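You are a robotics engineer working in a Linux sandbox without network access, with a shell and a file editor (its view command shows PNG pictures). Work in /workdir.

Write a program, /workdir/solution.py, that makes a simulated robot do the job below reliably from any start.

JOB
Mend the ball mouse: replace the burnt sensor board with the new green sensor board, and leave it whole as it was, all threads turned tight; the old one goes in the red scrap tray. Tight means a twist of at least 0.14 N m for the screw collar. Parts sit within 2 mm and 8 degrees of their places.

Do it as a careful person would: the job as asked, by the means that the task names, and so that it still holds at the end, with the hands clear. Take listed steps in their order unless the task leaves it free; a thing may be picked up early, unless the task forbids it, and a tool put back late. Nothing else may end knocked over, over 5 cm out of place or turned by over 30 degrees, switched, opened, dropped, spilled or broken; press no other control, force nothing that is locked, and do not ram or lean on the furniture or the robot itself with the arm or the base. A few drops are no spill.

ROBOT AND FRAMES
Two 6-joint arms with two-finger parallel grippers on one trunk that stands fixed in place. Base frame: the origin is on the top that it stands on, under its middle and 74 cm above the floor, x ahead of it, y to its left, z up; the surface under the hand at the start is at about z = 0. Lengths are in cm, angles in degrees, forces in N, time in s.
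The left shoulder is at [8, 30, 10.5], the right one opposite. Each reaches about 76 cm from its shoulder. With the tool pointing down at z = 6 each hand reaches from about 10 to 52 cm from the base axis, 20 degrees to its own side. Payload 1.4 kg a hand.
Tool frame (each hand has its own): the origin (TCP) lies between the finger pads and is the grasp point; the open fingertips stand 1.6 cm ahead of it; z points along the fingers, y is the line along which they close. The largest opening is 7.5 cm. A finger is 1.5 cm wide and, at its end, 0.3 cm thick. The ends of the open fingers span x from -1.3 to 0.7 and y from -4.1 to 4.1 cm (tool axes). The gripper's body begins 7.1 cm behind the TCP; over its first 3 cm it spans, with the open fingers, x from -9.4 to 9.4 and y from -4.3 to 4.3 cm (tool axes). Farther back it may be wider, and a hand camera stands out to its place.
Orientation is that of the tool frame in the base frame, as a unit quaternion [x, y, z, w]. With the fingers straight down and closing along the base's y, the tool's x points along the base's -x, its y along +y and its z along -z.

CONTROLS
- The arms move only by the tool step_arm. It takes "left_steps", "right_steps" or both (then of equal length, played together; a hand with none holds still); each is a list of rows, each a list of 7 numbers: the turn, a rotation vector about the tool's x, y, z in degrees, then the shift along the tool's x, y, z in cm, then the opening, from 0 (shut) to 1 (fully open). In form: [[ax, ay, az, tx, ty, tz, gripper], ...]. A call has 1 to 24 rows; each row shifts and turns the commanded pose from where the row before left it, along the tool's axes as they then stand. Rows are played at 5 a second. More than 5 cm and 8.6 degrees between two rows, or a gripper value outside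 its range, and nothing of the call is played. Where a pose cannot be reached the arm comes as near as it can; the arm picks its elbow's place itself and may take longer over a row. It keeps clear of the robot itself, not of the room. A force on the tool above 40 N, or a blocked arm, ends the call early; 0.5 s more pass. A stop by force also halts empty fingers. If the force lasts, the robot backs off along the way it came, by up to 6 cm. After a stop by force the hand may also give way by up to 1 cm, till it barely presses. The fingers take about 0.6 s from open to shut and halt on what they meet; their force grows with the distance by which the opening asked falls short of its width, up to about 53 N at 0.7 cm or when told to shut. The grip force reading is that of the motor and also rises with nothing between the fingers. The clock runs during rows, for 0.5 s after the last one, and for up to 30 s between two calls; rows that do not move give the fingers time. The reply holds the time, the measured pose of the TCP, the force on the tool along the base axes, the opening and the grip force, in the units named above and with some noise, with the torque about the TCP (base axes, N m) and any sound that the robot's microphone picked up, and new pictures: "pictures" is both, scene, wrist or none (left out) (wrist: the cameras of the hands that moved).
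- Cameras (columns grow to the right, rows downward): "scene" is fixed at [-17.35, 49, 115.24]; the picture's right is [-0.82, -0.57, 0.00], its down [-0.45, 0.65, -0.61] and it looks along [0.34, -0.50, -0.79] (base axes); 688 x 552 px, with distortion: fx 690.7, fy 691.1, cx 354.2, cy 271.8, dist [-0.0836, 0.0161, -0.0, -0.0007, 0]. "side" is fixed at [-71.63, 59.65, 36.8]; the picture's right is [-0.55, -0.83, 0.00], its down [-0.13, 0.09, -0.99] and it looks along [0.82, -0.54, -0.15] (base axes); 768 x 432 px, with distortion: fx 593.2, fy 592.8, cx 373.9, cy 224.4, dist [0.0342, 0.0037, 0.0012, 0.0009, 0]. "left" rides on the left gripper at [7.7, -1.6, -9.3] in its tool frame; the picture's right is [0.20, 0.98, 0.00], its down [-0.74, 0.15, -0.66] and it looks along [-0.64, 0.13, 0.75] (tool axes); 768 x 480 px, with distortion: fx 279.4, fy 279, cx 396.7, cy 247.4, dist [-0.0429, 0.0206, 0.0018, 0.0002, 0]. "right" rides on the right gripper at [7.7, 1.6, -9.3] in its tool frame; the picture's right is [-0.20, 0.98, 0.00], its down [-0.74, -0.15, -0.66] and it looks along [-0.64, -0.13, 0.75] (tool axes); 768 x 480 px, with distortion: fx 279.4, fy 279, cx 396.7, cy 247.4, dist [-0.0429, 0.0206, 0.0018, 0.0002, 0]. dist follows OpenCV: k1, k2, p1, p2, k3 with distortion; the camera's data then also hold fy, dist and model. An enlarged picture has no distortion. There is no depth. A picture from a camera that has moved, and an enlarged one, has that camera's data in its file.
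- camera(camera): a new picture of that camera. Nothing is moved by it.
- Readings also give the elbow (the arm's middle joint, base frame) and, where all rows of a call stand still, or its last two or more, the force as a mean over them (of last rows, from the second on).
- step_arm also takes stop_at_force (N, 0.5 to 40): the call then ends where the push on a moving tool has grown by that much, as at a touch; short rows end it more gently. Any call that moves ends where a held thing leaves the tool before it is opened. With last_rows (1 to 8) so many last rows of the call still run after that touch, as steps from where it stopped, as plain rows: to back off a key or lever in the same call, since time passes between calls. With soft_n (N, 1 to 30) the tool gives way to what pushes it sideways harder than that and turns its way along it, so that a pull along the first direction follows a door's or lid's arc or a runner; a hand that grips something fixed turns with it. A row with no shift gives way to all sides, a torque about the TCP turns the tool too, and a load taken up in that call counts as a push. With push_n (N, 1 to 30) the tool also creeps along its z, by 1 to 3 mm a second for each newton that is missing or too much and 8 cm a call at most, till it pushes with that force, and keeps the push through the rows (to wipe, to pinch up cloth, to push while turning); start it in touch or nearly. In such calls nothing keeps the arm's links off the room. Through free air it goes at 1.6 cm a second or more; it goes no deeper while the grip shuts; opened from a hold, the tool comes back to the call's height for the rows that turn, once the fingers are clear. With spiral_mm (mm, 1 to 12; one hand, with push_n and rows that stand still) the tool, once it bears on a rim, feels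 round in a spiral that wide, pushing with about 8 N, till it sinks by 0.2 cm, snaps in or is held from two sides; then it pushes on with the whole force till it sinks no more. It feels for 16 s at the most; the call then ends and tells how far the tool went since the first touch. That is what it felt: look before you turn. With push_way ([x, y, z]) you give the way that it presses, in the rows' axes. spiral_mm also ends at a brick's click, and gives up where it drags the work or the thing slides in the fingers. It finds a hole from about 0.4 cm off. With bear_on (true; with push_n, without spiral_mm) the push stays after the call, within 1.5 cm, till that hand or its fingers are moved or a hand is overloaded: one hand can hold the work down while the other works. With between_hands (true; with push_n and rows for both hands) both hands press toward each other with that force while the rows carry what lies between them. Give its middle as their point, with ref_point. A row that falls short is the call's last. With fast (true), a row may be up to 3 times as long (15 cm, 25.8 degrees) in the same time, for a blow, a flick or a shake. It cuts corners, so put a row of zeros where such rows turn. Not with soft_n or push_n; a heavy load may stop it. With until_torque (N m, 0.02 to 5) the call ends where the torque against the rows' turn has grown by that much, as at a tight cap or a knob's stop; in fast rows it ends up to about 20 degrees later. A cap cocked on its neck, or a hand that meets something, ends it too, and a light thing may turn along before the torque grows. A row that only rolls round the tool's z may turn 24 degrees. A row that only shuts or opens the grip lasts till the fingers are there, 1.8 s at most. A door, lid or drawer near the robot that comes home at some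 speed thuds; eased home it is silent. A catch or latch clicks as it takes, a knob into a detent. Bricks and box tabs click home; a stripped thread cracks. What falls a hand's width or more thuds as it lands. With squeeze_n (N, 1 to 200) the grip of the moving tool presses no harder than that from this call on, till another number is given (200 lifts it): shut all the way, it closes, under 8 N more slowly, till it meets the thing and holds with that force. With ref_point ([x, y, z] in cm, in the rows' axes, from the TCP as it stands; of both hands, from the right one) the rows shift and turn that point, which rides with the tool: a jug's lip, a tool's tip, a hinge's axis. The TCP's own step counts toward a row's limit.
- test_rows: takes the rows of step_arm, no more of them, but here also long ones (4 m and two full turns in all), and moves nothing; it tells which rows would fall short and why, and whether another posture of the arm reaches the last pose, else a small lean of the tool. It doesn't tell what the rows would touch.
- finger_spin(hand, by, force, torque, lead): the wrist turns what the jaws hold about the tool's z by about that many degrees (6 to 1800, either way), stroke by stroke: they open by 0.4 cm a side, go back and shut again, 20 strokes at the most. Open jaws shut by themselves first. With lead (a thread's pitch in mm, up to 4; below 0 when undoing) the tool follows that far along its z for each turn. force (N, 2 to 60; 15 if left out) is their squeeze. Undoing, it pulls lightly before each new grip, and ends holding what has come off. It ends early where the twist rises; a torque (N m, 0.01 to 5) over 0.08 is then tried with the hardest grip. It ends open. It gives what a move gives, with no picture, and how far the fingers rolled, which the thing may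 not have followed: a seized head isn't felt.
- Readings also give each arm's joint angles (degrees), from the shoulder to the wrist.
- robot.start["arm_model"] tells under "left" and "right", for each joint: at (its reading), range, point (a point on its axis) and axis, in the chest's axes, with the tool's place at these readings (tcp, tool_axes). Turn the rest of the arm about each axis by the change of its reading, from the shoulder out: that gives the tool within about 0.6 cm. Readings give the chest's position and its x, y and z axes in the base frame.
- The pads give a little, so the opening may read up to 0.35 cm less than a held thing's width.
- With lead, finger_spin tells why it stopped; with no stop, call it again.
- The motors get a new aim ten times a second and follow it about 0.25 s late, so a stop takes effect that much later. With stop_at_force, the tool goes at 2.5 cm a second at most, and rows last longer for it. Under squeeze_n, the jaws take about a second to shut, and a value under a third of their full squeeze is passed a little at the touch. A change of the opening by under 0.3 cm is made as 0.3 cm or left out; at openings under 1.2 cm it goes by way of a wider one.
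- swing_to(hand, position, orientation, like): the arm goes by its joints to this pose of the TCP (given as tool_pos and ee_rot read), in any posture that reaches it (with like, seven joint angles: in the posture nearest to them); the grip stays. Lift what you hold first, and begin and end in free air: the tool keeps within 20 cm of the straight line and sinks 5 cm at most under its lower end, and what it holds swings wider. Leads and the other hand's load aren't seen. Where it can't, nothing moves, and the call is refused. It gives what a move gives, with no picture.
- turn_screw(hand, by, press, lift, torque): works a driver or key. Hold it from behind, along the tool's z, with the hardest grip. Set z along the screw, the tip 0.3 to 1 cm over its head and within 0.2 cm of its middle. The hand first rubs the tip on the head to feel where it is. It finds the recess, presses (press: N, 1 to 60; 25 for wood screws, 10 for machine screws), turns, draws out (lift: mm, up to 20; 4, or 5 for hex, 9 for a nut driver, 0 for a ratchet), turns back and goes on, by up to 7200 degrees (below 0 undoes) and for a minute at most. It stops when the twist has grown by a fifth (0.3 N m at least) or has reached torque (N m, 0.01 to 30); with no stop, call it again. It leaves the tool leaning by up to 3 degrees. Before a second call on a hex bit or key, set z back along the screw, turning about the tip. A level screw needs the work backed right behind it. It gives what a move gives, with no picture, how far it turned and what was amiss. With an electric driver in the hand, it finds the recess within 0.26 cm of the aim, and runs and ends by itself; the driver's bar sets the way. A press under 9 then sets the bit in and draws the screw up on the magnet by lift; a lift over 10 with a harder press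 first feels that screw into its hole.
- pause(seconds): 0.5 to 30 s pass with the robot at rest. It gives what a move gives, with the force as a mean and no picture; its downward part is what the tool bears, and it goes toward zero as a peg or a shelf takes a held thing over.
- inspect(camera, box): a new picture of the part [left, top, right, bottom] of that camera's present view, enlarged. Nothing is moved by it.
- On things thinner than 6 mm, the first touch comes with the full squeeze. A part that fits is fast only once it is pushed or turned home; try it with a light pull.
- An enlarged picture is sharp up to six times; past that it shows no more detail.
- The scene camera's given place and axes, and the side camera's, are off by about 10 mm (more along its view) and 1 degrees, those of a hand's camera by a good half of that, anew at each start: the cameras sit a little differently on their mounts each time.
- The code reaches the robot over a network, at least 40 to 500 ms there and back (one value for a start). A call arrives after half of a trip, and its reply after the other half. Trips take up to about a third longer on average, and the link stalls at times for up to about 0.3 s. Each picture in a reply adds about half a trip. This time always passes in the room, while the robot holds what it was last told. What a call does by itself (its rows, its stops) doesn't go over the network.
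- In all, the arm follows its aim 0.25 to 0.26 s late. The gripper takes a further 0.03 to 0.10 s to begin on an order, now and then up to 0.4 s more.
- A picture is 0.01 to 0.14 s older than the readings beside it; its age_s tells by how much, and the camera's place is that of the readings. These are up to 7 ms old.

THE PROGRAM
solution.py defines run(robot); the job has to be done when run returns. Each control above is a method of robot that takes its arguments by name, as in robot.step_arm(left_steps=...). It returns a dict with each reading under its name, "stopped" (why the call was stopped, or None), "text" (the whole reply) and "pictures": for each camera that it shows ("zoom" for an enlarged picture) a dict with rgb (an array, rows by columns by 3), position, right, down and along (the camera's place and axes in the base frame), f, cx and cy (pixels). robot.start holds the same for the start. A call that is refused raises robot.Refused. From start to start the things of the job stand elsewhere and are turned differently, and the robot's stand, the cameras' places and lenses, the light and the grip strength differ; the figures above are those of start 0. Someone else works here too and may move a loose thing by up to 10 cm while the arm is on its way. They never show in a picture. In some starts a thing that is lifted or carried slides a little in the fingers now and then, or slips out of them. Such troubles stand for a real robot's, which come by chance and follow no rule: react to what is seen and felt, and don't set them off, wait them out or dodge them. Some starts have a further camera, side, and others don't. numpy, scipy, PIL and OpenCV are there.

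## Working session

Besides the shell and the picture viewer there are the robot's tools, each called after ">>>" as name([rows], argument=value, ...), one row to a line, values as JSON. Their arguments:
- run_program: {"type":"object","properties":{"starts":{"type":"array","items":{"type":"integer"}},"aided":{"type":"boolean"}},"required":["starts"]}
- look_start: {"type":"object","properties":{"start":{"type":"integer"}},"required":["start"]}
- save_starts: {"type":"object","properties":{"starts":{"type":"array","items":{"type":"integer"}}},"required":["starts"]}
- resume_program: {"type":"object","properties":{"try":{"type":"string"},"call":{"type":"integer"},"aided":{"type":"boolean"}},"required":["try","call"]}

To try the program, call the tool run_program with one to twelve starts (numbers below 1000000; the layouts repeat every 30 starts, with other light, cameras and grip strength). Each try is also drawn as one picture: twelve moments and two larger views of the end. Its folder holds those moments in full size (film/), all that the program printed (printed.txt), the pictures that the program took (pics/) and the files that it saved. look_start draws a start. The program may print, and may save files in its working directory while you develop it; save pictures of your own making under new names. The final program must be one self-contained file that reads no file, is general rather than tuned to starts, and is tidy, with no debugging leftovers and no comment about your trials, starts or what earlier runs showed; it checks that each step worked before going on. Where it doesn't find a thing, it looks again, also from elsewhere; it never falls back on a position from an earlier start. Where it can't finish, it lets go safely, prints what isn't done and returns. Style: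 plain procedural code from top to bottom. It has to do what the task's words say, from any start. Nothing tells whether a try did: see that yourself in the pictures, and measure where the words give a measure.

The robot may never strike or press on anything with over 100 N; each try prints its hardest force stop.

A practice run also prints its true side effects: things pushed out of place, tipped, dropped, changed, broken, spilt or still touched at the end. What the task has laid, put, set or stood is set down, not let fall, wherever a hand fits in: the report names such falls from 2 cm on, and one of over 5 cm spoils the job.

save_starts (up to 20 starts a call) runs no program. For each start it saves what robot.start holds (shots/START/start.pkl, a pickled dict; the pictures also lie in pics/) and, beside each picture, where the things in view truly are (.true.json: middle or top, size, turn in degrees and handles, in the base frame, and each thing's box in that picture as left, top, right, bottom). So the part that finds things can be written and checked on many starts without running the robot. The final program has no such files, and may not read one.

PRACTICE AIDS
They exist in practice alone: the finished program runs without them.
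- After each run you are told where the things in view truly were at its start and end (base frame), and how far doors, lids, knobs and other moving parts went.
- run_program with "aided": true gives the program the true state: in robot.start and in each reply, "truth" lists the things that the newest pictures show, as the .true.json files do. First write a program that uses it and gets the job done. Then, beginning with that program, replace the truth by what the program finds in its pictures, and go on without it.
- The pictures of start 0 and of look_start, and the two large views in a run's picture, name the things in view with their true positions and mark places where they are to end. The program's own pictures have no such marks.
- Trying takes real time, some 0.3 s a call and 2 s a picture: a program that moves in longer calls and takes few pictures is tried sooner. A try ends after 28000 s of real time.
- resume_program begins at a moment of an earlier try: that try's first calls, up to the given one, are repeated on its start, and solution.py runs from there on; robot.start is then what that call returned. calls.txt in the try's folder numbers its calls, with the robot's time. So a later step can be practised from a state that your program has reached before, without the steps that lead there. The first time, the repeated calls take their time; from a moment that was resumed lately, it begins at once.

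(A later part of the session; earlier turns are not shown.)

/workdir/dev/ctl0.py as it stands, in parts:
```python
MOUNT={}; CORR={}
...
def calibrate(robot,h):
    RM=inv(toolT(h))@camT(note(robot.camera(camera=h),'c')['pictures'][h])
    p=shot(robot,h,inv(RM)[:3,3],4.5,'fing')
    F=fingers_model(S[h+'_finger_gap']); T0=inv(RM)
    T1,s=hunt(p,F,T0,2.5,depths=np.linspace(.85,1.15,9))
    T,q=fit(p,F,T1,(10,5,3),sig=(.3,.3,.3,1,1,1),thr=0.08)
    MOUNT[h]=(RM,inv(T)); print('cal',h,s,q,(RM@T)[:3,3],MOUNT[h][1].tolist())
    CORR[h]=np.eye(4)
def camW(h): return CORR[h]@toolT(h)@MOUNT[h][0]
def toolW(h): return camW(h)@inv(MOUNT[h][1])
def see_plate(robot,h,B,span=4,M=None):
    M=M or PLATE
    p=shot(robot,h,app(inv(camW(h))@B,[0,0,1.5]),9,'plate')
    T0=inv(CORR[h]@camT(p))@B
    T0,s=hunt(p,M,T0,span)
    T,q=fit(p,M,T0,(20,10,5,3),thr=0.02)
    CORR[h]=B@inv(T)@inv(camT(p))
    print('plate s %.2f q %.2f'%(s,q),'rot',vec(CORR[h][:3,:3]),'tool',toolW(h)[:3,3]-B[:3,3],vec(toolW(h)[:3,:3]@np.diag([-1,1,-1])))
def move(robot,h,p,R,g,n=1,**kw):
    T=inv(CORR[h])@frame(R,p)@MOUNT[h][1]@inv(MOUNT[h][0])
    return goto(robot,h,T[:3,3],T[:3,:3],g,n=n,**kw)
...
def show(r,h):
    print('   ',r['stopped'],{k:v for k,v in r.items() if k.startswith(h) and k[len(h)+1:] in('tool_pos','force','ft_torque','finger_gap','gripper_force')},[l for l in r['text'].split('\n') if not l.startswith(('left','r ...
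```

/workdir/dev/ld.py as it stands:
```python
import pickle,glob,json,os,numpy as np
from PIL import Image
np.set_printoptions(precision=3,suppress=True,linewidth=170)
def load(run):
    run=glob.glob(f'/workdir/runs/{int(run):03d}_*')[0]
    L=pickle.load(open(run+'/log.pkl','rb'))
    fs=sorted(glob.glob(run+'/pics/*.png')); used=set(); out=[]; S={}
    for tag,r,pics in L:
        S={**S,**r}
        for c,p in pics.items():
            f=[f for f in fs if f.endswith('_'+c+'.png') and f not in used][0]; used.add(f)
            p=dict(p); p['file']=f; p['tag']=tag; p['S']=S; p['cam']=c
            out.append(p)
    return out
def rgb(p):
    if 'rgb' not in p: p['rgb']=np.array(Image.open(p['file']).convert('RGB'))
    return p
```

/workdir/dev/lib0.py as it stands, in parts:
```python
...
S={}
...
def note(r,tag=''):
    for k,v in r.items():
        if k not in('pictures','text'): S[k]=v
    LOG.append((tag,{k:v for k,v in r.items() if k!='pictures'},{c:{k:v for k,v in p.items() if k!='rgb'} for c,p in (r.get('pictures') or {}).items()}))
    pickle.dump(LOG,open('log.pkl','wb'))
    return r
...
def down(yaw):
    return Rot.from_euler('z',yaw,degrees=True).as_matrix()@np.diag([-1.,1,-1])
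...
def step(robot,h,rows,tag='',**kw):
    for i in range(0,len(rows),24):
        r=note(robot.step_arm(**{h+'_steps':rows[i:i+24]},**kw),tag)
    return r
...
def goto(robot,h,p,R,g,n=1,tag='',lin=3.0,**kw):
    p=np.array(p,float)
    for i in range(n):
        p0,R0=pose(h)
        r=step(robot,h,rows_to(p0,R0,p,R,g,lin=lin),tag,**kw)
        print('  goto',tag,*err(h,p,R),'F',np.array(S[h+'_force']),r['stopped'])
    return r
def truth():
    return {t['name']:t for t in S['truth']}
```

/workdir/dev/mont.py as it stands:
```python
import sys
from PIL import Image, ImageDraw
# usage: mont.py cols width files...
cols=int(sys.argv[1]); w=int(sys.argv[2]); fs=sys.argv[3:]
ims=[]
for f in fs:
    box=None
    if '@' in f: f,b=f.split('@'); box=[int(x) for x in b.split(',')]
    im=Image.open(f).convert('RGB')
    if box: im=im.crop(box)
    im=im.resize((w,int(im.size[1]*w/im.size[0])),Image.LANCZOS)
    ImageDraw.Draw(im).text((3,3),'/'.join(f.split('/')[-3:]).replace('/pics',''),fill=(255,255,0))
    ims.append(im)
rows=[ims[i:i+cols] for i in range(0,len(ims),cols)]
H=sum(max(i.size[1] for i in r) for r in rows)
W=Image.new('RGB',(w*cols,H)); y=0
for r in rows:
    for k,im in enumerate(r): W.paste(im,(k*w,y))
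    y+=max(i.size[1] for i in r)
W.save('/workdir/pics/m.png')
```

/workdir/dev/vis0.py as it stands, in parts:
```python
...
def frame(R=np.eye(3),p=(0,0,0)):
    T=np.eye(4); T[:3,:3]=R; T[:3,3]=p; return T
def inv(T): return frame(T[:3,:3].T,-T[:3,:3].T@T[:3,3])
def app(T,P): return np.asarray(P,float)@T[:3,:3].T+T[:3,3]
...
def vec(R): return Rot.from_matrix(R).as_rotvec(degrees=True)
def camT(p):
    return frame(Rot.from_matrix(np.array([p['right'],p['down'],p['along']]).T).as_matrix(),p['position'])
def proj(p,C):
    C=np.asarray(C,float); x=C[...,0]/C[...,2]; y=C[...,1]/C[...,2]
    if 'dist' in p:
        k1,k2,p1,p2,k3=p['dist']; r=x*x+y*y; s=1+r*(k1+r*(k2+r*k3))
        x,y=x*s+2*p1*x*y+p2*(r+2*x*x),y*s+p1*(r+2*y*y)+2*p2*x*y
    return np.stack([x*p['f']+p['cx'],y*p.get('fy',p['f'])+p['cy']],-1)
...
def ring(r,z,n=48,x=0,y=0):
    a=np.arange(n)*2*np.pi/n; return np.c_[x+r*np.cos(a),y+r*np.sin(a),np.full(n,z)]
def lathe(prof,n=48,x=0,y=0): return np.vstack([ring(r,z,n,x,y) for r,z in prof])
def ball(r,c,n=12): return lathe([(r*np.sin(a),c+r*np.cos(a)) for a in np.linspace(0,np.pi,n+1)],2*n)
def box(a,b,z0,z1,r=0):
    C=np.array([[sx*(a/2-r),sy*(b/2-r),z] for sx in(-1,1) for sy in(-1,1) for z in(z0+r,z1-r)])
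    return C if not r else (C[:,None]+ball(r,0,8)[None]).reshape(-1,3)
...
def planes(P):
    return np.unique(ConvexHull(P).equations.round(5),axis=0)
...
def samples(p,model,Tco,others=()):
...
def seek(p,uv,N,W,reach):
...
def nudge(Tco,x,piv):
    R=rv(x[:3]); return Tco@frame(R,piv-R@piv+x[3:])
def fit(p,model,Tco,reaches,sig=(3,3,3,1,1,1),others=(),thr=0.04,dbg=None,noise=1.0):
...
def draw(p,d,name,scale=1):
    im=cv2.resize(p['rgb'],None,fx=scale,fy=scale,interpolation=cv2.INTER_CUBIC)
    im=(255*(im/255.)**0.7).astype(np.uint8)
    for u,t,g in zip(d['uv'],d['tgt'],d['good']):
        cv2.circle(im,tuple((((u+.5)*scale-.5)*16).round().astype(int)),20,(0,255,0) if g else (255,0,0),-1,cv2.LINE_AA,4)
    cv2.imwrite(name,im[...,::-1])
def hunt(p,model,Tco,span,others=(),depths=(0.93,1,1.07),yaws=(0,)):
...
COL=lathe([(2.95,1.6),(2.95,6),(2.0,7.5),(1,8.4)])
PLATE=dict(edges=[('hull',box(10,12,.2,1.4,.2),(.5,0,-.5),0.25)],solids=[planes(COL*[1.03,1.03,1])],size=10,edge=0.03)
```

```bash
cd /workdir; R=$(ls -d runs/* | tail -1); cat $R/printed.txt | cut -c1-700; tail -12 $R/calls.txt; ls $R/pics/*zoom.png
```

```text
cal left 0.9639112789179924 0.9764705882352941 [ 0.87 -0.27 -0.36] [[0.2107250150087299, -0.7325995828227817, -0.6472192976862302, 6.935605127320698], [0.9775427383674088, 0.15946165846065138, 0.13777581117934312, -1.3478041491940407], [0.0022721608037272116, -0.6617173344630356, 0.7497499626918411, -8.92378945959521], [0.0, 0.0, 0.0, 1.0]]
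  goto  [ 0.29 -0.08 -0.09] [-0.11 -0.2   0.14] F [ 1.6 -1.1  0.1] None
  goto  [-0.28 -0.02  0.01] [-0.19  0.41 -0.46] F [-3.5  5.8 -3.4] None
plate s 0.91 q 1.00 rot [2.76 1.85 2.63] tool [ 0.98  0.38 12.5 ] [  1.24   3.31 -53.47]
  goto  [ 0.06  0.13 -0.11] [0.74 0.23 0.39] F [ 2.8 -3.9  1.9] None
  goto  [ 0.07  0.08 -0.02] [-0.09 -0.11  0.07] F [-2.4  3.9 -2.2] None
plate s 0.99 q 1.00 rot [3.03 1.98 2.65] tool [ 0.07  0.21 10.93] [  0.16   0.11 -55.59]
  goto  [ 0.06 -0.06  0.46] [-0.39 -0.32 -0.06] F [ 1.  -1.8  1.8] None
  goto  [-0.03 -0.05 -0.15] [-0.24 -0.28 -0.06] F [ 1.3 -0.9  1.1] None
plate s 0.97 q 0.97 rot [3.27 2.27 2.63] tool [ 0.14 -0.14  7.83] [  0.     0.02 -55.76]
  goto  [0.04 0.06 0.19] [-0.14 -0.03  0.07] F [-1.9  2.4 -0.3] None
  goto  [-0.07  0.08 -0.17] [ 0.49  0.41 -0.03] F [-0.8  1.3 -0.7] None
plate s 0.92 q 0.90 rot [3.23 2.24 2.6 ] tool [ 0.08 -0.06  4.31] [  0.2    0.58 -55.73]
    None {'left_tool_pos': [25.23, -0.39, 4.62], 'left_force': [3.7, -3.4, 0.9], 'left_ft_torque': [0.04, 0.07, -0.06], 'left_finger_gap': 5.75, 'left_gripper_force': 29.7} ['time: 12.2']
plate s 0.95 q 0.94 rot [3.13 2.11 2.63] tool [ 0.07 -0.07  4.32] [  0.06   0.28 -55.86]
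    None {'left_tool_pos': [25.35, -0.18, 4.06], 'left_force': [0.8, -0.4, -0.7], 'left_ft_torque': [0.01, 0.02, -0.02], 'left_finger_gap': 7.46, 'left_gripper_force': 0.1} ['time: 83.6', 'fingers rolled: -103.0', 'strokes: 5']
{'name': 'screw collar', 'centre': [25.8, 1.0, 4.6], 'size': [5.9, 5.9, 5.9], 'yaw': 9.0, 'tilt': 0, 'foot_top_z': [1.7, 7.6]} {'name': 'mouse base', 'centre': [25.8, 1.0, 1.9], 'size': [12.0, 10.0, 3.8], 'yaw': -90.0, 'tilt': 0, 'foot_top_z': [0.0, 3.8]}
plate s 0.69 q 0.79 rot [2.28 2.14 2.52] tool [0.08 0.09 3.53] [-0.06  1.33 68.59]
    None {'left_tool_pos': [25.69, -0.14, 3.89], 'left_force': [-0.8, 0.2, 0.2], 'left_ft_torque': [0.0, 0.0, -0.02], 'left_finger_gap': 7.46, 'left_gripper_force': 0.0} ['time: 143.8', 'fingers rolled: -3.0', 'strokes: 3']
{'name': 'screw collar', 'centre': [25.9, 1.0, 4.6], 'size': [5.9, 5.9, 5.9], 'yaw': 11.0, 'tilt': 0, 'foot_top_z': [1.7, 7.6]} {'name': 'mouse base', 'centre': [25.9, 1.0, 1.9], 'size': [12.0, 10.0, 3.8], 'yaw': -90.0, 'tilt': 0, 'foot_top_z': [0.0, 3.8]}
plate s 0.84 q 0.85 rot [2.3  3.61 2.24] tool [0.39 0.09 3.41] [ 1.05  3.09 69.5 ]
12 9.4 s step_arm
13 10.2 s step_arm
14 10.3 s inspect
15 10.7 s inspect
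16 12.2 s step_arm
17 12.3 s inspect
18 83.6 s finger_spin
19 83.7 s inspect
20 83.8 s inspect
21 143.8 s finger_spin
22 143.9 s inspect
23 144.2 s inspect
runs/009_start23/pics/002_zoom.png
runs/009_start23/pics/005_zoom.png
runs/009_start23/pics/009_zoom.png
runs/009_start23/pics/012_zoom.png
runs/009_start23/pics/015_zoom.png
runs/009_start23/pics/016_zoom.png
runs/009_start23/pics/019_zoom.png
runs/009_start23/pics/022_zoom.png
runs/009_start23/pics/023_zoom.png
runs/009_start23/pics/026_zoom.png
runs/009_start23/pics/027_zoom.png
```

```bash
cd /workdir; R=$(ls -d runs/* | tail -1); ls $R/film; python3 dev/mont.py 3 500 $R/pics/0{15,16,22,23,26,27}_zoom.png; python3 -c "
import pickle
L=pickle.load(open('$R/log.pkl','rb'))
for t,r,p in L:
    if 'strokes' in r: print(r['text'])"
```

```text
00_0s.png
01_0s.png
02_6s.png
03_6s.png
04_11s.png
05_11s.png
06_84s.png
07_84s.png
08_144s.png
09_144s.png
10_144s.png
11_144s.png
time: 83.6
left_tool_pos: [25.35, -0.18, 4.06]
left_ee_rot: [-0.548, 0.836, -0.026, -0.004]
left_force: [0.8, -0.4, -0.7]
left_mean force: [0.12, 0.06, -0.11]
left_ft_torque: [0.01, 0.02, -0.02]
left_finger_gap: 7.46
left_gripper_force: 0.1
left_joint angles: [50.7, 14.3, 0.0, 108.3, 54.4, 89.2, 117.3]
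left_elbow: [11.39, 23.41, 36.12]
right_tool_pos: [39.63, -29.66, 12.27]
right_ee_rot: [-0.001, 1.0, 0.003, -0.017]
right_force: [0.3, -0.4, -0.4]
right_mean force: [0.12, 0.11, -0.08]
right_ft_torque: [-0.03, 0.0, 0.02]
right_finger_gap: 7.49
right_gripper_force: 0.1
right_joint angles: [0.4, 26.4, 0.0, 72.9, 82.8, 89.7, 0.3]
right_elbow: [19.71, -29.9, 34.21]
chest position: [-0.0, -0.0, 10.5]
chest axes: [[1.0, 0.0, 0.0], [0.0, 1.0, 0.0], [0.0, 0.0, 1.0]]
fingers rolled: -103.0
strokes: 5
time: 143.8
left_tool_pos: [25.69, -0.14, 3.89]
left_ee_rot: [-0.556, 0.83, -0.024, -0.008]
left_force: [-0.8, 0.2, 0.2]
left_mean force: [-0.45, 0.14, 0.5]
left_ft_torque: [0.0, 0.0, -0.02]
left_finger_gap: 7.46
left_gripper_force: 0.0
left_joint angles: [50.1, 14.9, 0.0, 108.1, 54.4, 88.8, 117.8]
left_elbow: [11.6, 23.3, 36.0]
right_tool_pos: [39.63, -29.66, 12.27]
right_ee_rot: [-0.001, 1.0, 0.003, -0.017]
right_force: [-0.9, 0.0, -0.6]
right_mean force: [0.07, 0.09, -0.07]
right_ft_torque: [0.0, -0.02, 0.01]
right_finger_gap: 7.49
right_gripper_force: 0.0
right_joint angles: [0.4, 26.4, 0.0, 72.9, 82.8, 89.7, 0.3]
right_elbow: [19.71, -29.9, 34.21]
chest position: [-0.0, -0.0, 10.5]
chest axes: [[1.0, 0.0, 0.0], [0.0, 1.0, 0.0], [0.0, 0.0, 1.0]]
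fingers rolled: -3.0
strokes: 3
```

View /workdir/pics/m.png

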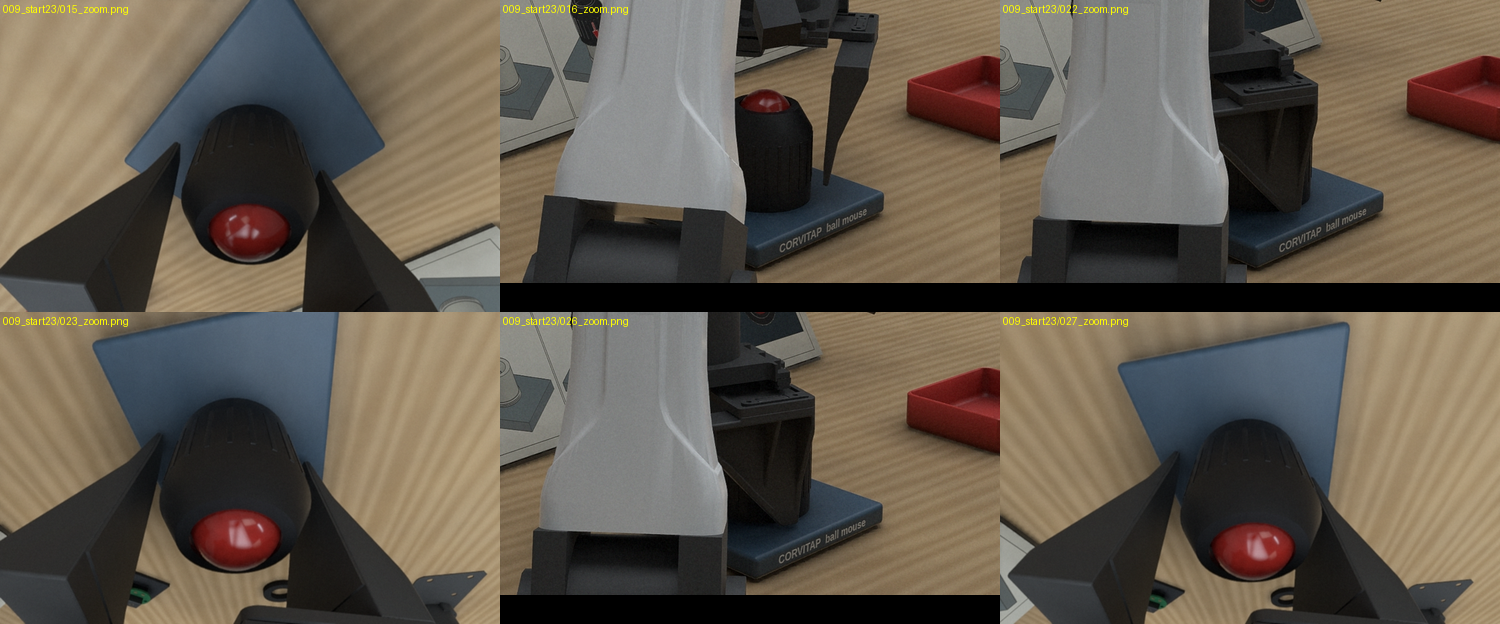

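View /workdir/runs/009_start23/film.png

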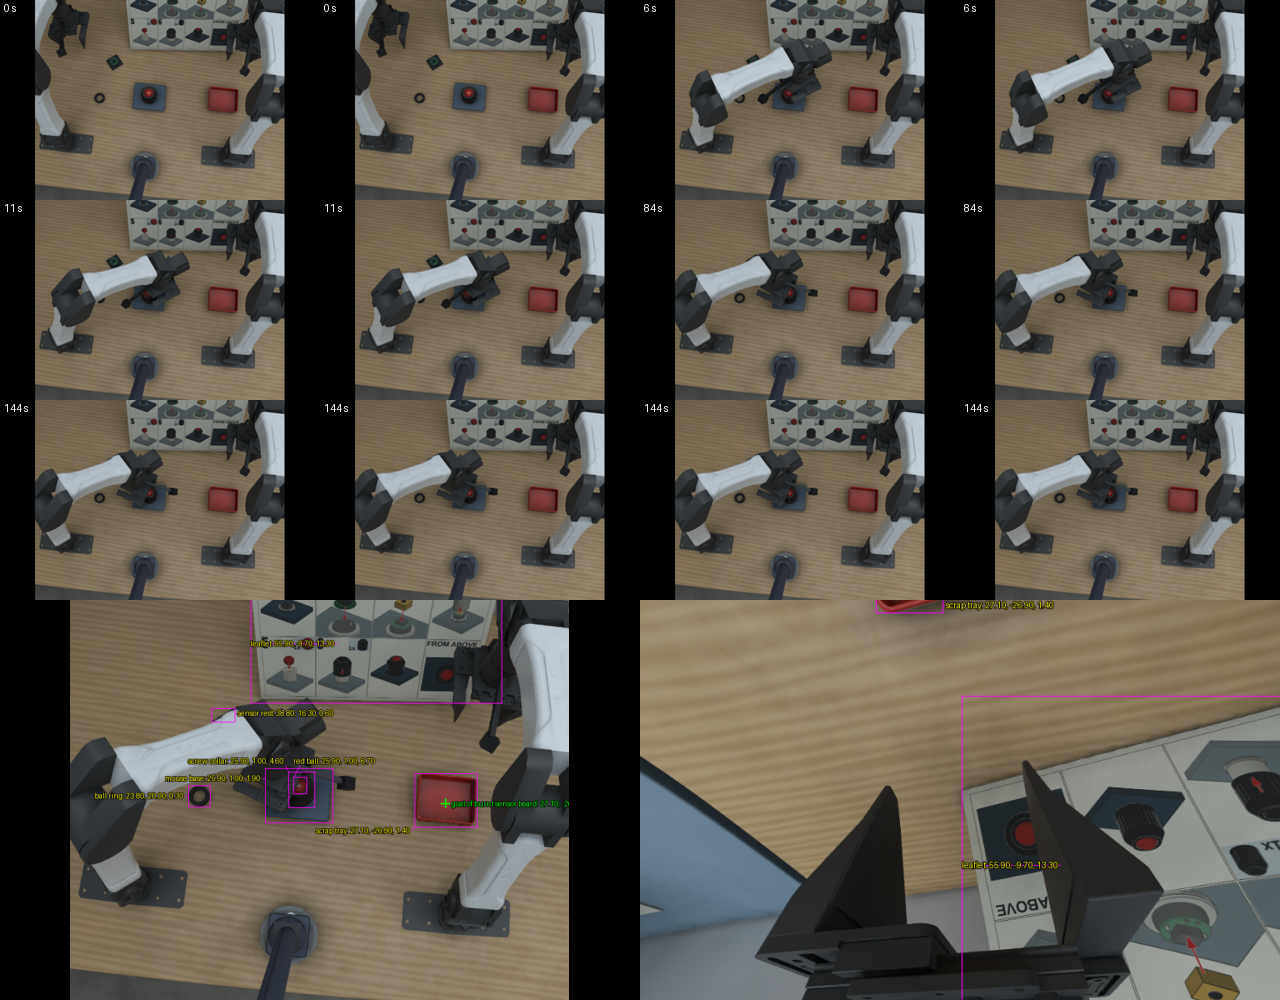

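```bash
cd /workdir; cat > dev/bundle.py <<'EOF'
from vis0 import *
from scipy.optimize import least_squares
from scipy.sparse import lil_matrix
def sd_poly(Q,pts):
    E=ConvexHull(Q).equations; return (pts@E[:,:2].T+E[:,2]).max(1)
def bundle(build,g,free,views,reaches=(6,4,3),thr=0.03,gw=1.0):
    """views: list of [p,Tco,others]"""
    g=dict(g); g0=dict(g)
    for reach in reaches:
        M=build(g); obs=[]
        for p,T,others in views:
            P,N,W,I=samples(p,M,T,others); uv=proj(p,app(T,P)); off,gg=seek(p,uv,N,W,reach); k=gg>thr
            obs.append(((uv+N*off[:,None])[k],I[k]))
        def rview(M,j,x):
            p,T,_=views[j]; T=nudge(T,x,np.zeros(3)); tg,I=obs[j]; r=np.zeros(len(I))
            for i in np.unique(I): r[I==i]=sd_poly(proj(p,app(T,M['edges'][i][1])),tg[I==i])
            return r
        X=np.zeros((len(views),6)); v=np.array([g[k] for k in free]); v0=np.array([g0[k] for k in free])
        for it in range(4):
            Ms=[build({**g,**dict(zip(free,v+e*1e-3))}) for e in np.vstack([np.zeros(len(v)),np.eye(len(v))])]
            n=len(v)+X.size; A=np.zeros((n,n)); b=np.zeros(n); rs=[]
            for j in range(len(views)):
                r=rview(Ms[0],j,X[j]); rs.append(r)
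                J=np.stack([(rview(m,j,X[j])-r)/1e-3 for m in Ms[1:]]+[(rview(Ms[0],j,X[j]+e*1e-3)-r)/1e-3 for e in np.eye(6)],1)
                w=1/(1+(r/max(.5,reach/5))**2); ix=np.r_[np.arange(len(v)),len(v)+6*j+np.arange(6)]
                A[np.ix_(ix,ix)]+=J.T@(J*w[:,None]); b[ix]+=J.T@(w*r)
            pr=np.r_[np.full(len(v),gw*25.),np.full(X.size,1.)]; A+=np.diag(pr); b+=pr*np.r_[v-v0,X.ravel()]
            d=-np.linalg.solve(A,b); v=v+d[:len(v)]; X+=d[len(v):].reshape(-1,6)
        g.update(zip(free,map(float,v)))
        for j,vw in enumerate(views): vw[1]=nudge(vw[1],X[j],np.zeros(3))
    sd=np.sqrt(np.diag(np.linalg.inv(A)))[:len(v)]*.5
    print(' '.join(f'{k}={g[k]:.3f}({s:.3f})' for k,s in zip(free,sd)))
    allI=np.concatenate([o[1] for o in obs]); allr=np.concatenate(rs)
    print('per edge n/median/mad:',[(int(i),int((allI==i).sum()),round(float(np.median(allr[allI==i])),2),round(float(np.median(np.abs(allr[allI==i]))),2)) for i in np.unique(allI)])
    return g
def overlay(p,M,T,name,others=(),scale=1,thr=.03):
    P,N,W,I=samples(p,M,T,others); uv=proj(p,app(T,P)); off,gg=seek(p,uv,N,W,3)
    draw(p,dict(uv=uv,tgt=uv,good=(np.abs(off)<1.2)&(gg>thr)),name,scale)
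def toolT(S,h): return frame(Rot.from_quat(S[h+'_ee_rot']).as_matrix(),S[h+'_tool_pos'])
EOF
cat > dev/t3.py <<'EOF'
import sys; sys.path.insert(0,'dev')
from ld import *; from bundle import *
BL=(.5,0,-.5); DK=(1/3,1/3,1/3); RED=(-.6,.3,.3)
def build(g):
    col=lathe([(g['r'],g['zb']),(g['r'],g['zs']),(g['rt'],g['zt'])],64)
    return dict(edges=[('hull',box(10,g['b'],g['z0'],g['z1'],g['rr']),BL,0.2),('hull',col,DK,0.2),('hull',ball(1.7,g['bz'],16),RED,.15),('loop',ring(g['rt'],g['zt'],64),(0,0,0),.2),('loop',ring(g['ri'],g['zt'],64),(0,0,0),.2)],
                solids=[planes(col),planes(ball(1.7,g['bz']))],size=10,edge=.03)
g=dict(b=12,z0=.2,z1=1.4,rr=.2,r=2.87,zb=1.6,zs=6.0,rt=2.05,zt=7.5,bz=6.7,ri=1.55)
views=[]
for run,b,sel in ((6,[25.8,1,0],lambda p:p['tag']=='base'),(5,[30.8,1,0],lambda p:p['file'].endswith(('098_zoom.png','008_zoom.png'))),(8,[30.8,1,0],lambda p:p['file'].endswith('018_zoom.png')),(9,[25.8,1,0],lambda p:p['file'].endswith(('005_zoom.png','009_zoom.png')))):
    for p in load(run):
        if sel(p):
            rgb(p); T=inv(camT(p))@frame(p=b); T,s=hunt(p,PLATE,T,5); T,q=fit(p,PLATE,T,(20,10,5,3),thr=.02); views.append([p,T,()])
g=bundle(build,g,['b','z0','rr','r','zb','zs','rt','zt','bz','ri'],views,(8,5,3,3))
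for k,(p,T,o) in enumerate(views):
    E=inv(T)@inv(camT(p)); print(k,vec(E[:3,:3]))
    overlay(p,build(g),T,f'pics/d{k}.png')
EOF
python3 dev/t3.py; python3 dev/mont.py 2 768 pics/d{2,9}.png pics/d13.png@0,50,688,548 pics/d14.png@100,0,668,400
```

```text
b=12.019(0.002) z0=0.685(0.020) rr=0.328(0.006) r=2.993(0.001) zb=1.479(0.012) zs=5.292(0.013) rt=2.113(0.001) zt=7.238(0.012) bz=6.602(0.013) ri=1.607(0.001)
per edge n/median/mad: [(0, 2929, -0.53, 0.54), (1, 2336, -0.03, 0.37), (2, 523, 0.09, 0.37), (3, 1020, -0.02, 0.16), (4, 714, -0.03, 0.22)]
0 [ 2.912  0.013 -0.289]
1 [ 2.903 -0.075 -0.63 ]
2 [ 2.833  0.459 -0.561]
3 [ 2.998 -0.604 -0.424]
4 [ 2.565  0.797 -0.635]
5 [ 2.754 -1.041 -0.513]
6 [2.623 2.755 2.19 ]
7 [2.733 2.373 2.479]
8 [2.472 2.651 2.235]
9 [2.908 2.341 2.536]
10 [2.259 2.727 2.258]
11 [2.993 2.195 2.546]
12 [-0.742 -0.755 -4.002]
13 [-0.783  0.715 -0.454]
14 [4.837 0.946 3.154]
15 [2.695 2.192 2.586]
16 [2.879 2.226 2.621]
```

View /workdir/pics/m.png

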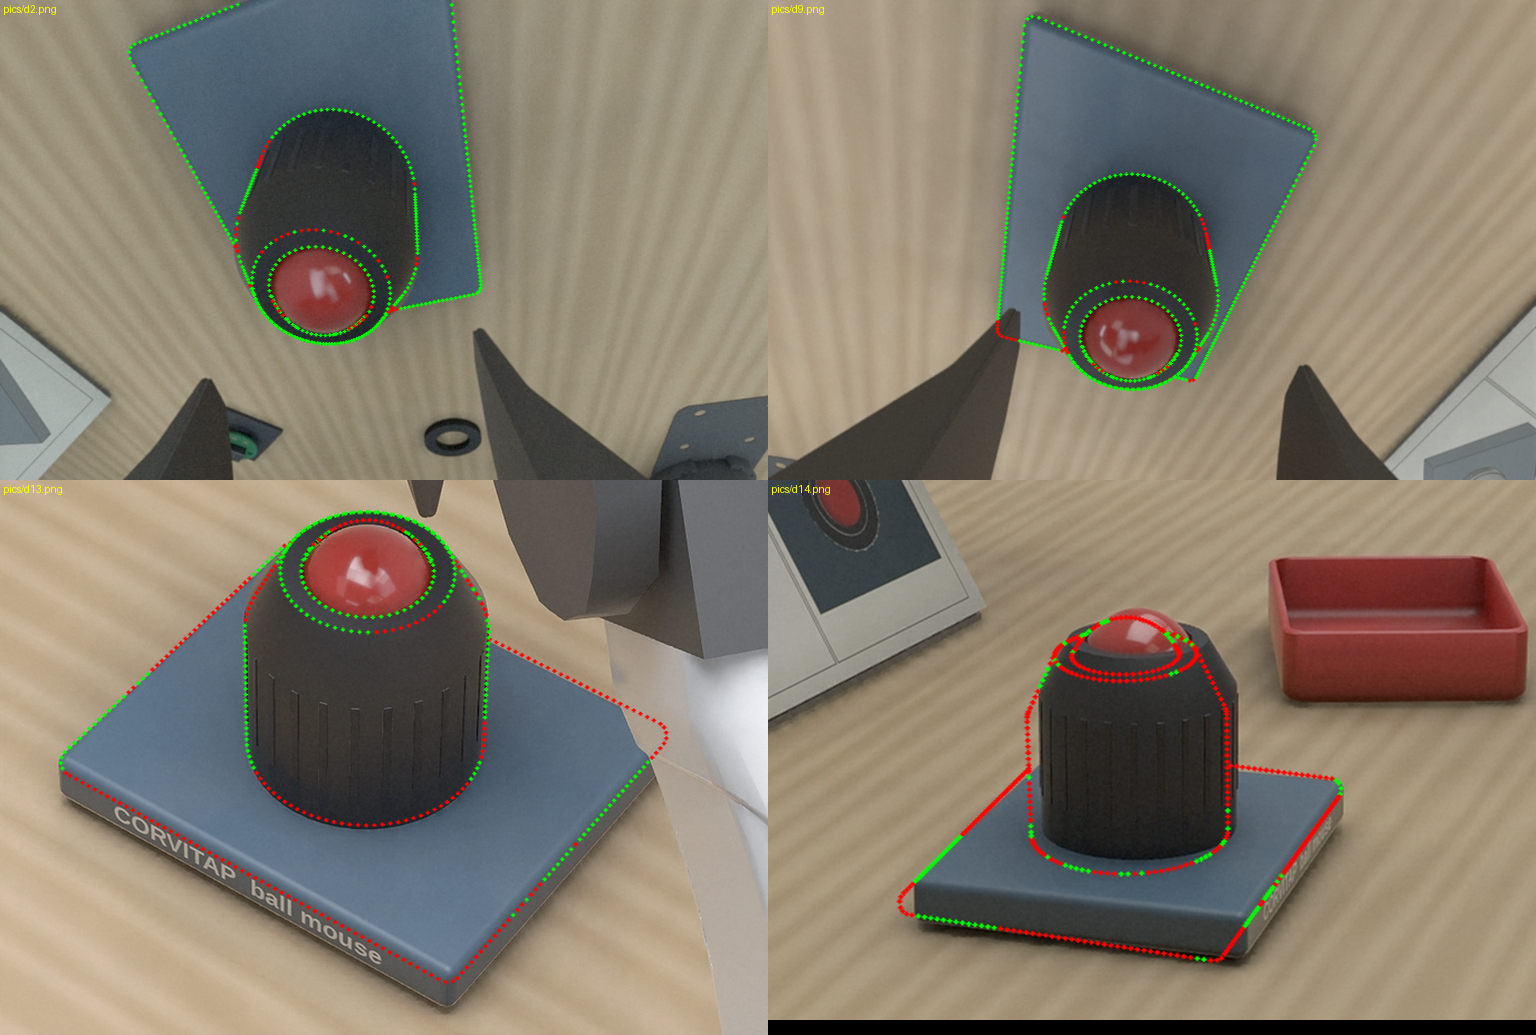

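```bash
cd /workdir; python3 - <<'EOF'
s=open('dev/ctl0.py').read()
s=s.replace("def camW(h): return CORR[h]@toolT(h)@MOUNT[h][0]","def camW(h): return CORR[h]@toolT(h)@MOUNT[h][1]")
s=s.replace("T0=inv(CORR[h]@camT(p))@B","rt=camT(p)@inv(MOUNT[h][0]); T0=inv(CORR[h]@rt@MOUNT[h][1])@B")
s=s.replace("CORR[h]=B@inv(T)@inv(camT(p))","CORR[h]=B@inv(T)@inv(rt@MOUNT[h][1])")
s=s.replace("T=inv(CORR[h])@frame(R,p)@MOUNT[h][1]@inv(MOUNT[h][0])","T=inv(CORR[h])@frame(R,p)")
s=s.replace("vec(CORR[h][:3,:3]),'tool'","vec(CORR[h][:3,:3]),'d',toolW(h)[:3,3]-toolT(h)[:3,3],'tool'")
s=s.replace("vec(toolW(h)[:3,:3]@np.diag([-1,1,-1])))","toolW(h)[:2,2]*57.3)")
s=s.replace(",MOUNT[h][1].tolist())",")")
open('dev/ctl0.py','w').write(s)
s=open('dev/vis0.py').read()
s=s.replace("box(10,12,.2,1.4,.2)","box(10,12,.9,1.5,.25)")
open('dev/vis0.py','w').write(s)
EOF
cat > dev/e4.py <<'EOF'
def run(robot):
    note(robot.start)
    T=truth(); b=np.array(T['mouse base']['centre']); b[2]=0; B=frame(p=b)
    h='left'; sy=30
    yaw=np.degrees(np.arctan2(b[1]-sy,b[0]-6))
    calibrate(robot,h)
    goto(robot,h,[30,sy*0.7,15],down(yaw),1)
    move(robot,h,b+[0,0,13],down(yaw),1)
    see_plate(robot,h,B)
    move(robot,h,b+[0,0,11],down(yaw-90),1,n=1)
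    see_plate(robot,h,B,1)
    move(robot,h,b+[0,0,8],down(yaw-90),1,n=1)
    see_plate(robot,h,B,1)
    for k in range(7):
        move(robot,h,b+[0,0,4.8],down(yaw-90),1,n=2)
        see_plate(robot,h,B,1)
        r=step(robot,h,[[0]*6+[0]],squeeze_n=30); show(r,h)
        for j in range(3):
            r=step(robot,h,[[0,0,-6,0,0,-.2*6/360,0]]*10); show(r,h)
            see_plate(robot,h,B,1)
        print('STROKE',k,truth()['screw collar'],truth().get('mouse base'))
        r=step(robot,h,[[0]*6+[1]]); show(r,h)
        r=step(robot,h,[[0,0,7.5,0,0,0,1]]*24); show(r,h)
        see_plate(robot,h,B,1)
EOF
cat dev/lib0.py dev/vis0.py dev/ctl0.py dev/e4.py > solution.py
```

```text
(no output)
```

>>> run_program(starts=[23], aided=true)

```text
start 23: the program ran to its end; ended at 139 s after 100 calls; force stops 0; side effects: none; picture: runs/010_start23/film.png
truly, at the start (base frame, cm): green sensor board middle [38.8, 16.3, 1.6], turned -51.0 degrees; red ball middle [25.8, 1.0, 6.7], turned -90.0 degrees; screw collar middle [25.8, 1.0, 4.6], turned -90.0 degrees; red scrap tray top [27.1, -26.9, 0.4], turned -91.0 degrees; scrap tray middle [27.1, -26.9, 1.4], turned -91.0 degrees; sensor rest middle [38.8, 16.3, 0.6], turned -51.0 degrees; ball ring middle [23.8, 20.0, 0.3], turned -90.0 degrees; leaflet middle [55.9, -9.7, 13.3], turned -86.0 degrees; thumb nut middle [35.8, 58.5, 0.6], turned -90.0 degrees; mouse base middle [25.8, 1.0, 1.9], turned -90.0 degrees
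truly, at the end (base frame, cm): green sensor board middle [38.8, 16.3, 1.6], turned -51.0 degrees; red ball middle [25.7, 0.9, 6.7], turned -85.0 degrees; screw collar middle [25.7, 0.9, 5.0], turned 88.0 degrees; red scrap tray top [27.1, -26.9, 0.4], turned -91.0 degrees; mouse base middle [25.7, 0.9, 1.9], turned -90.0 degrees; scrap tray middle [27.1, -26.9, 1.4], turned -91.0 degrees; sensor rest middle [38.8, 16.3, 0.6], turned -51.0 degrees; leaflet middle [55.9, -9.7, 13.3], turned -86.0 degrees
 [25.24, -0.55, 5.49], 'left_force': [1.0, -1.3, 0.9], 'left_ft_torque': [0.04, -0.02, -0.02], 'left_finger_gap': 7.49, 'left_gripper_force': 0.0} ['time: 114.6']
    None {'left_tool_pos': [25.05, -0.61, 5.31], 'left_force': [1.6, -1.4, 0.4], 'left_ft_torque': [0.03, 0.0, 0.07], 'left_finger_gap': 7.49, 'left_gripper_force': 0.0} ['time: 120.0']
plate s 0.90 q 0.92 rot [3.27 1.73 1.99] d [ 0.73  1.61 -0.48] tool [-0.02 -0.    4.83] [-0.21 -0.1 ]
  goto  [-0.02  0.01  0.01] [-0.09  0.21 -0.15] F [-0.3 -0.5  0.2] None
  goto  [-0.01 -0.04 -0.01] [-0.07 -0.26 -0.03] F [ 0.1  2.2 -0.4] None
plate s 0.93 q 0.90 rot [3.35 1.56 1.97] d [ 0.77  1.6  -0.5 ] tool [ 0.03 -0.05  4.77] [0.43 0.01]
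    None {'left_tool_pos': [25.05, -0.63, 5.4], 'left_force': [-0.5, 0.4, -0.4], 'left_ft_torque': [0.03, -0.03, -0.05], 'left_finger_gap': 5.75, 'left_gripper_force': 26.8} ['time: 123.5']
    None {'left_tool_pos': [25.05, -0.61, 5.41], 'left_force': [-3.3, 4.9, -1.1], 'left_ft_torque': [-0.04, -0.1, -0.05], 'left_finger_gap': 5.75, 'left_gripper_force': 27.8} ['time: 126.1']
plate s 0.87 q 0.85 rot [3.48 0.89 1.79] d [ 0.53  1.33 -0.32] tool [-0.22 -0.28  5.09] [1.24 0.25]
    None {'left_tool_pos': [25.21, -0.36, 5.24], 'left_force': [-1.3, 2.0, -2.3], 'left_ft_torque': [-0.03, -0.03, -0.03], 'left_finger_gap': 5.75, 'left_gripper_force': 27.2} ['time: 128.9']
plate s 0.93 q 0.86 rot [3.78 2.58 1.84] d [ 0.58  1.2  -0.23] tool [-0.01 -0.16  5.01] [0.08 1.15]
    None {'left_tool_pos': [25.19, -0.34, 5.28], 'left_force': [3.0, -2.8, 1.6], 'left_ft_torque': [0.05, -0.01, -0.02], 'left_finger_gap': 5.75, 'left_gripper_force': 27.6} ['time: 131.7']
plate s 0.94 q 0.95 rot [2.3  2.63 1.88] d [ 0.66  1.33 -0.34] tool [ 0.05 -0.01  4.94] [-0.12 -0.05]
STROKE 6 {'name': 'screw collar', 'centre': [25.7, 0.9, 5.0], 'size': [5.9, 5.9, 5.9], 'yaw': 88.0, 'tilt': 1, 'foot_top_z': [2.0, 8.0]} {'name': 'mouse base', 'centre': [25.7, 0.9, 1.9], 'size': [12.0, 10.0, 3.8], 'yaw': -90.0, 'tilt': 0, 'foot_top_z': [0.0, 3.8]}
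    None {'left_tool_pos': [25.16, -0.52, 5.28], 'left_force': [0.5, -0.5, -0.1], 'left_ft_torque': [0.04, 0.01, 0.02], 'left_finger_gap': 7.49, 'left_gripper_force': 0.0} ['time: 132.9']
    None {'left_tool_pos': [25.09, -0.63, 5.36], 'left_force': [0.1, 0.7, 0.0], 'left_ft_torque': [0.01, 0.04, -0.05], 'left_finger_gap': 7.49, 'left_gripper_force': 0.1} ['time: 138.3']
plate s 0.89 q 0.91 rot [3.35 1.59 2.03] d [ 0.77  1.64 -0.5 ] tool [0.06 0.01 4.86] [ 0.33 -0.13]
```

```bash
cd /workdir; R=$(ls -d runs/* | tail -1); sed 's/left_//g' $R/printed.txt | head -42 | cut -c1-250; grep STROKE $R/printed.txt; tail -3 $R/calls.txt
```

```text
cal left 0.961965918134426 0.9764705882352941 [ 0.87 -0.27 -0.35]
  goto  [ 0.16 -0.05 -0.11] [-0.15 -0.05  0.14] F [-2.3  1.5 -2.7] None
  goto  [-0.2  -0.01  0.  ] [-0.35  0.32 -0.02] F [-3.4  5.8 -3.4] None
plate s 0.87 q 1.00 rot [3.08 2.01 2.16] d [ 0.49  0.95 -0.11] tool [ 0.29  0.94 12.89] [-2.37  2.68]
  goto  [ 0.07  0.06 -0.04] [ 0.63 -0.19  0.04] F [ 2.9 -5.4  2.3] None
plate s 0.98 q 1.00 rot [3.59 1.52 2.01] d [ 0.54  1.37 -0.43] tool [ 0.15  0.39 10.69] [0.65 1.16]
  goto  [ 0.12 -0.1   0.32] [-0.22 -0.14 -0.13] F [0.  0.5 0.7] None
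plate s 0.99 q 0.98 rot [3.59 1.38 2.02] d [ 0.58  1.41 -0.45] tool [ 0.21 -0.22  8.33] [ 0.28 -0.21]
  goto  [0.09 0.11 0.1 ] [-0.22 -0.28 -0.11] F [0.2 0.5 1.7] None
  goto  [-0.09  0.08 -0.11] [ 0.08 -0.07 -0.11] F [ 0.7 -0.3 -0.4] None
plate s 0.92 q 0.89 rot [3.4  1.5  2.13] d [ 0.67  1.56 -0.46] tool [0.09 0.02 4.67] [-0.05 -0.12]
    None {'tool_pos': [25.17, -0.64, 4.95], 'force': [2.0, -3.8, 0.7], 'ft_torque': [-0.02, 0.05, 0.03], 'finger_gap': 5.75, 'gripper_force': 30.0} ['time: 13.4']
    None {'tool_pos': [25.18, -0.42, 4.78], 'force': [-1.3, 2.9, -0.1], 'ft_torque': [-0.19, -0.02, -0.07], 'finger_gap': 5.75, 'gripper_force': 29.6} ['time: 16.0']
plate s 0.87 q 0.86 rot [3.53 1.17 2.02] d [ 0.61  1.38 -0.29] tool [-0.01 -0.04  4.49] [0.11 0.9 ]
    None {'tool_pos': [25.16, -0.3, 4.75], 'force': [0.9, 1.3, 0.2], 'ft_torque': [-0.46, -0.02, -0.09], 'finger_gap': 5.75, 'gripper_force': 29.7} ['time: 18.8']
plate s 0.92 q 0.88 rot [3.37 2.35 2.  ] d [ 0.64  1.24 -0.21] tool [ 0.   -0.06  4.54] [-1.5   1.02]
    None {'tool_pos': [25.16, -0.34, 4.92], 'force': [-0.4, 1.2, 0.4], 'ft_torque': [-0.62, -0.45, -0.08], 'finger_gap': 5.75, 'gripper_force': 29.6} ['time: 21.6']
plate s 0.94 q 0.94 rot [2.2  2.58 1.9 ] d [ 0.67  1.31 -0.33] tool [ 0.03 -0.03  4.59] [-1.43 -0.84]
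STROKE 0 {'name': 'screw collar', 'centre': [25.8, 1.0, 4.7], 'size': [5.9, 5.9, 5.9], 'yaw': 89.0, 'tilt': 0, 'foot_top_z': [1.7, 7.6]} {'name': 'mouse base', 'centre': [25.8, 1.0, 1.9], 'size': [12.0, 10.0, 3.8], 'yaw': -90.0, 'tilt': 0, 'foot_top_
    None {'tool_pos': [25.1, -0.42, 4.89], 'force': [-0.7, 0.1, -0.3], 'ft_torque': [0.0, -0.02, -0.03], 'finger_gap': 7.49, 'gripper_force': 0.0} ['time: 22.8']
    None {'tool_pos': [24.98, -0.58, 4.79], 'force': [0.2, 0.1, 0.1], 'ft_torque': [-0.04, -0.03, 0.02], 'finger_gap': 7.49, 'gripper_force': 0.0} ['time: 28.2']
plate s 0.91 q 0.92 rot [3.32 1.59 2.05] d [ 0.71  1.58 -0.45] tool [-0.11  0.    4.34] [-0.67  0.36]
  goto  [ 0.02  0.03 -0.12] [0.11 0.36 0.02] F [ 0.1 -0.1 -0.5] None
  goto  [ 0.04 -0.01  0.08] [-0.29  0.11 -0.23] F [ 1.9 -4.9  0.5] None
plate s 0.91 q 0.91 rot [3.35 1.67 1.95] d [ 0.64  1.56 -0.52] tool [-0.05 -0.01  4.81] [-0.2  -0.28]
    None {'tool_pos': [25.14, -0.67, 5.42], 'force': [1.8, -6.1, 1.8], 'ft_torque': [0.29, 0.33, 0.06], 'finger_gap': 5.75, 'gripper_force': 30.1} ['time: 31.6']
    None {'tool_pos': [25.23, -0.42, 5.22], 'force': [-1.7, 3.6, -0.1], 'ft_torque': [-0.19, -0.15, -0.05], 'finger_gap': 5.75, 'gripper_force': 29.7} ['time: 34.2']
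plate s 0.88 q 0.86 rot [3.52 1.42 1.86] d [ 0.56  1.33 -0.32] tool [-0.01 -0.09  4.9 ] [0.77 0.35]
    None {'tool_pos': [25.34, -0.28, 5.22], 'force': [4.0, -5.5, 0.1], 'ft_torque': [0.34, -0.06, -0.01], 'finger_gap': 5.75, 'gripper_force': 29.5} ['time: 37.0']
plate s 0.92 q 0.88 rot [3.52 2.34 1.79] d [ 0.56  1.19 -0.24] tool [ 0.1  -0.09  4.98] [0.09 0.94]
    None {'tool_pos': [25.32, -0.22, 5.36], 'force': [2.1, -3.6, 1.5], 'ft_torque': [0.45, 0.08, -0.04], 'finger_gap': 5.75, 'gripper_force': 29.8} ['time: 39.8']
plate s 0.94 q 0.95 rot [2.31 2.63 1.76] d [ 0.55  1.26 -0.37] tool [0.07 0.04 4.99] [-0.12 -0.04]
STROKE 1 {'name': 'screw collar', 'centre': [25.8, 1.0, 4.8], 'size': [5.9, 5.9, 5.9], 'yaw': -91.0, 'tilt': 0, 'foot_top_z': [1.8, 7.7]} {'name': 'mouse base', 'centre': [25.8, 1.0, 1.9], 'size': [12.0, 10.0, 3.8], 'yaw': -90.0, 'tilt': 0, 'foot_top
    None {'tool_pos': [25.2, -0.43, 5.3], 'force': [0.5, -1.3, 0.7], 'ft_torque': [0.07, -0.02, 0.01], 'finger_gap': 7.49, 'gripper_force': 0.1} ['time: 41.0']
    None {'tool_pos': [25.18, -0.64, 5.39], 'force': [2.0, -4.7, 1.1], 'ft_torque': [0.03, 0.03, 0.05], 'finger_gap': 7.49, 'gripper_force': 0.1} ['time: 46.4']
plate s 0.89 q 0.90 rot [3.3  1.7  2.02] d [ 0.69  1.6  -0.53] tool [ 0.07 -0.04  4.86] [ 0.26 -0.29]
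  goto  [-0.    0.08  0.04] [-0.22 -0.11 -0.22] F [ 0.7 -1.9  0.2] None
  goto  [0.02 0.06 0.1 ] [-0.22 -0.11 -0.11] F [-0.3  1.2  0.1] None
plate s 0.92 q 0.91 rot [3.26 1.65 2.  ] d [ 0.7   1.57 -0.47] tool [0.03 0.03 4.96] [ 0.16 -0.26]
    None {'tool_pos': [25.1, -0.66, 5.45], 'force': [0.2, -0.4, 1.5], 'ft_torque': [0.03, 0.07, -0.03], 'finger_gap': 5.75, 'gripper_force': 27.7} ['time: 50.0']
    None {'tool_pos': [25.3, -0.46, 5.3], 'force': [1.9, -4.5, 0.4], 'ft_torque': [0.21, 0.03, -0.05], 'finger_gap': 5.75, 'gripper_force': 27.9} ['time: 52.6']
plate s 0.88 q 0.86 rot [3.56 0.59 1.89] d [ 0.5   1.37 -0.35] tool [-0.   -0.09  4.95] [1.44 0.56]
STROKE 0 {'name': 'screw collar', 'centre': [25.8, 1.0, 4.7], 'size': [5.9, 5.9, 5.9], 'yaw': 89.0, 'tilt': 0, 'foot_top_z': [1.7, 7.6]} {'name': 'mouse base', 'centre': [25.8, 1.0, 1.9], 'size': [12.0, 10.0, 3.8], 'yaw': -90.0, 'tilt': 0, 'foot_top_z': [0.0, 3.8]}
STROKE 1 {'name': 'screw collar', 'centre': [25.8, 1.0, 4.8], 'size': [5.9, 5.9, 5.9], 'yaw': -91.0, 'tilt': 0, 'foot_top_z': [1.8, 7.7]} {'name': 'mouse base', 'centre': [25.8, 1.0, 1.9], 'size': [12.0, 10.0, 3.8], 'yaw': -90.0, 'tilt': 0, 'foot_top_z': [0.0, 3.8]}
STROKE 2 {'name': 'screw collar', 'centre': [25.8, 1.0, 4.9], 'size': [5.9, 5.9, 5.9], 'yaw': 89.0, 'tilt': 0, 'foot_top_z': [1.9, 7.8]} {'name': 'mouse base', 'centre': [25.8, 1.0, 1.9], 'size': [12.0, 10.0, 3.8], 'yaw': -90.0, 'tilt': 0, 'foot_top_z': [0.0, 3.8]}
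STROKE 3 {'name': 'screw collar', 'centre': [25.8, 1.0, 5.0], 'size': [5.9, 5.9, 5.9], 'yaw': -90.0, 'tilt': 0, 'foot_top_z': [2.0, 7.9]} {'name': 'mouse base', 'centre': [25.8, 1.0, 1.9], 'size': [12.0, 10.0, 3.8], 'yaw': -90.0, 'tilt': 0, 'foot_top_z': [0.0, 3.8]}
STROKE 4 {'name': 'screw collar', 'centre': [25.7, 0.9, 5.0], 'size': [5.9, 5.9, 5.9], 'yaw': 89.0, 'tilt': 0, 'foot_top_z': [2.0, 7.9]} {'name': 'mouse base', 'centre': [25.8, 1.0, 1.9], 'size': [12.0, 10.0, 3.8], 'yaw': -90.0, 'tilt': 0, 'foot_top_z': [0.0, 3.8]}
STROKE 5 {'name': 'screw collar', 'centre': [25.8, 0.7, 5.3], 'size': [5.9, 5.9, 5.9], 'yaw': -91.0, 'tilt': 1, 'foot_top_z': [2.3, 8.3]} {'name': 'mouse base', 'centre': [25.7, 1.0, 1.9], 'size': [12.0, 10.0, 3.8], 'yaw': -90.0, 'tilt': 0, 'foot_top_z': [0.0, 3.8]}
STROKE 6 {'name': 'screw collar', 'centre': [25.7, 0.9, 5.0], 'size': [5.9, 5.9, 5.9], 'yaw': 88.0, 'tilt': 1, 'foot_top_z': [2.0, 8.0]} {'name': 'mouse base', 'centre': [25.7, 0.9, 1.9], 'size': [12.0, 10.0, 3.8], 'yaw': -90.0, 'tilt': 0, 'foot_top_z': [0.0, 3.8]}
98 132.9 s step_arm
99 138.3 s step_arm
100 138.4 s inspect
```

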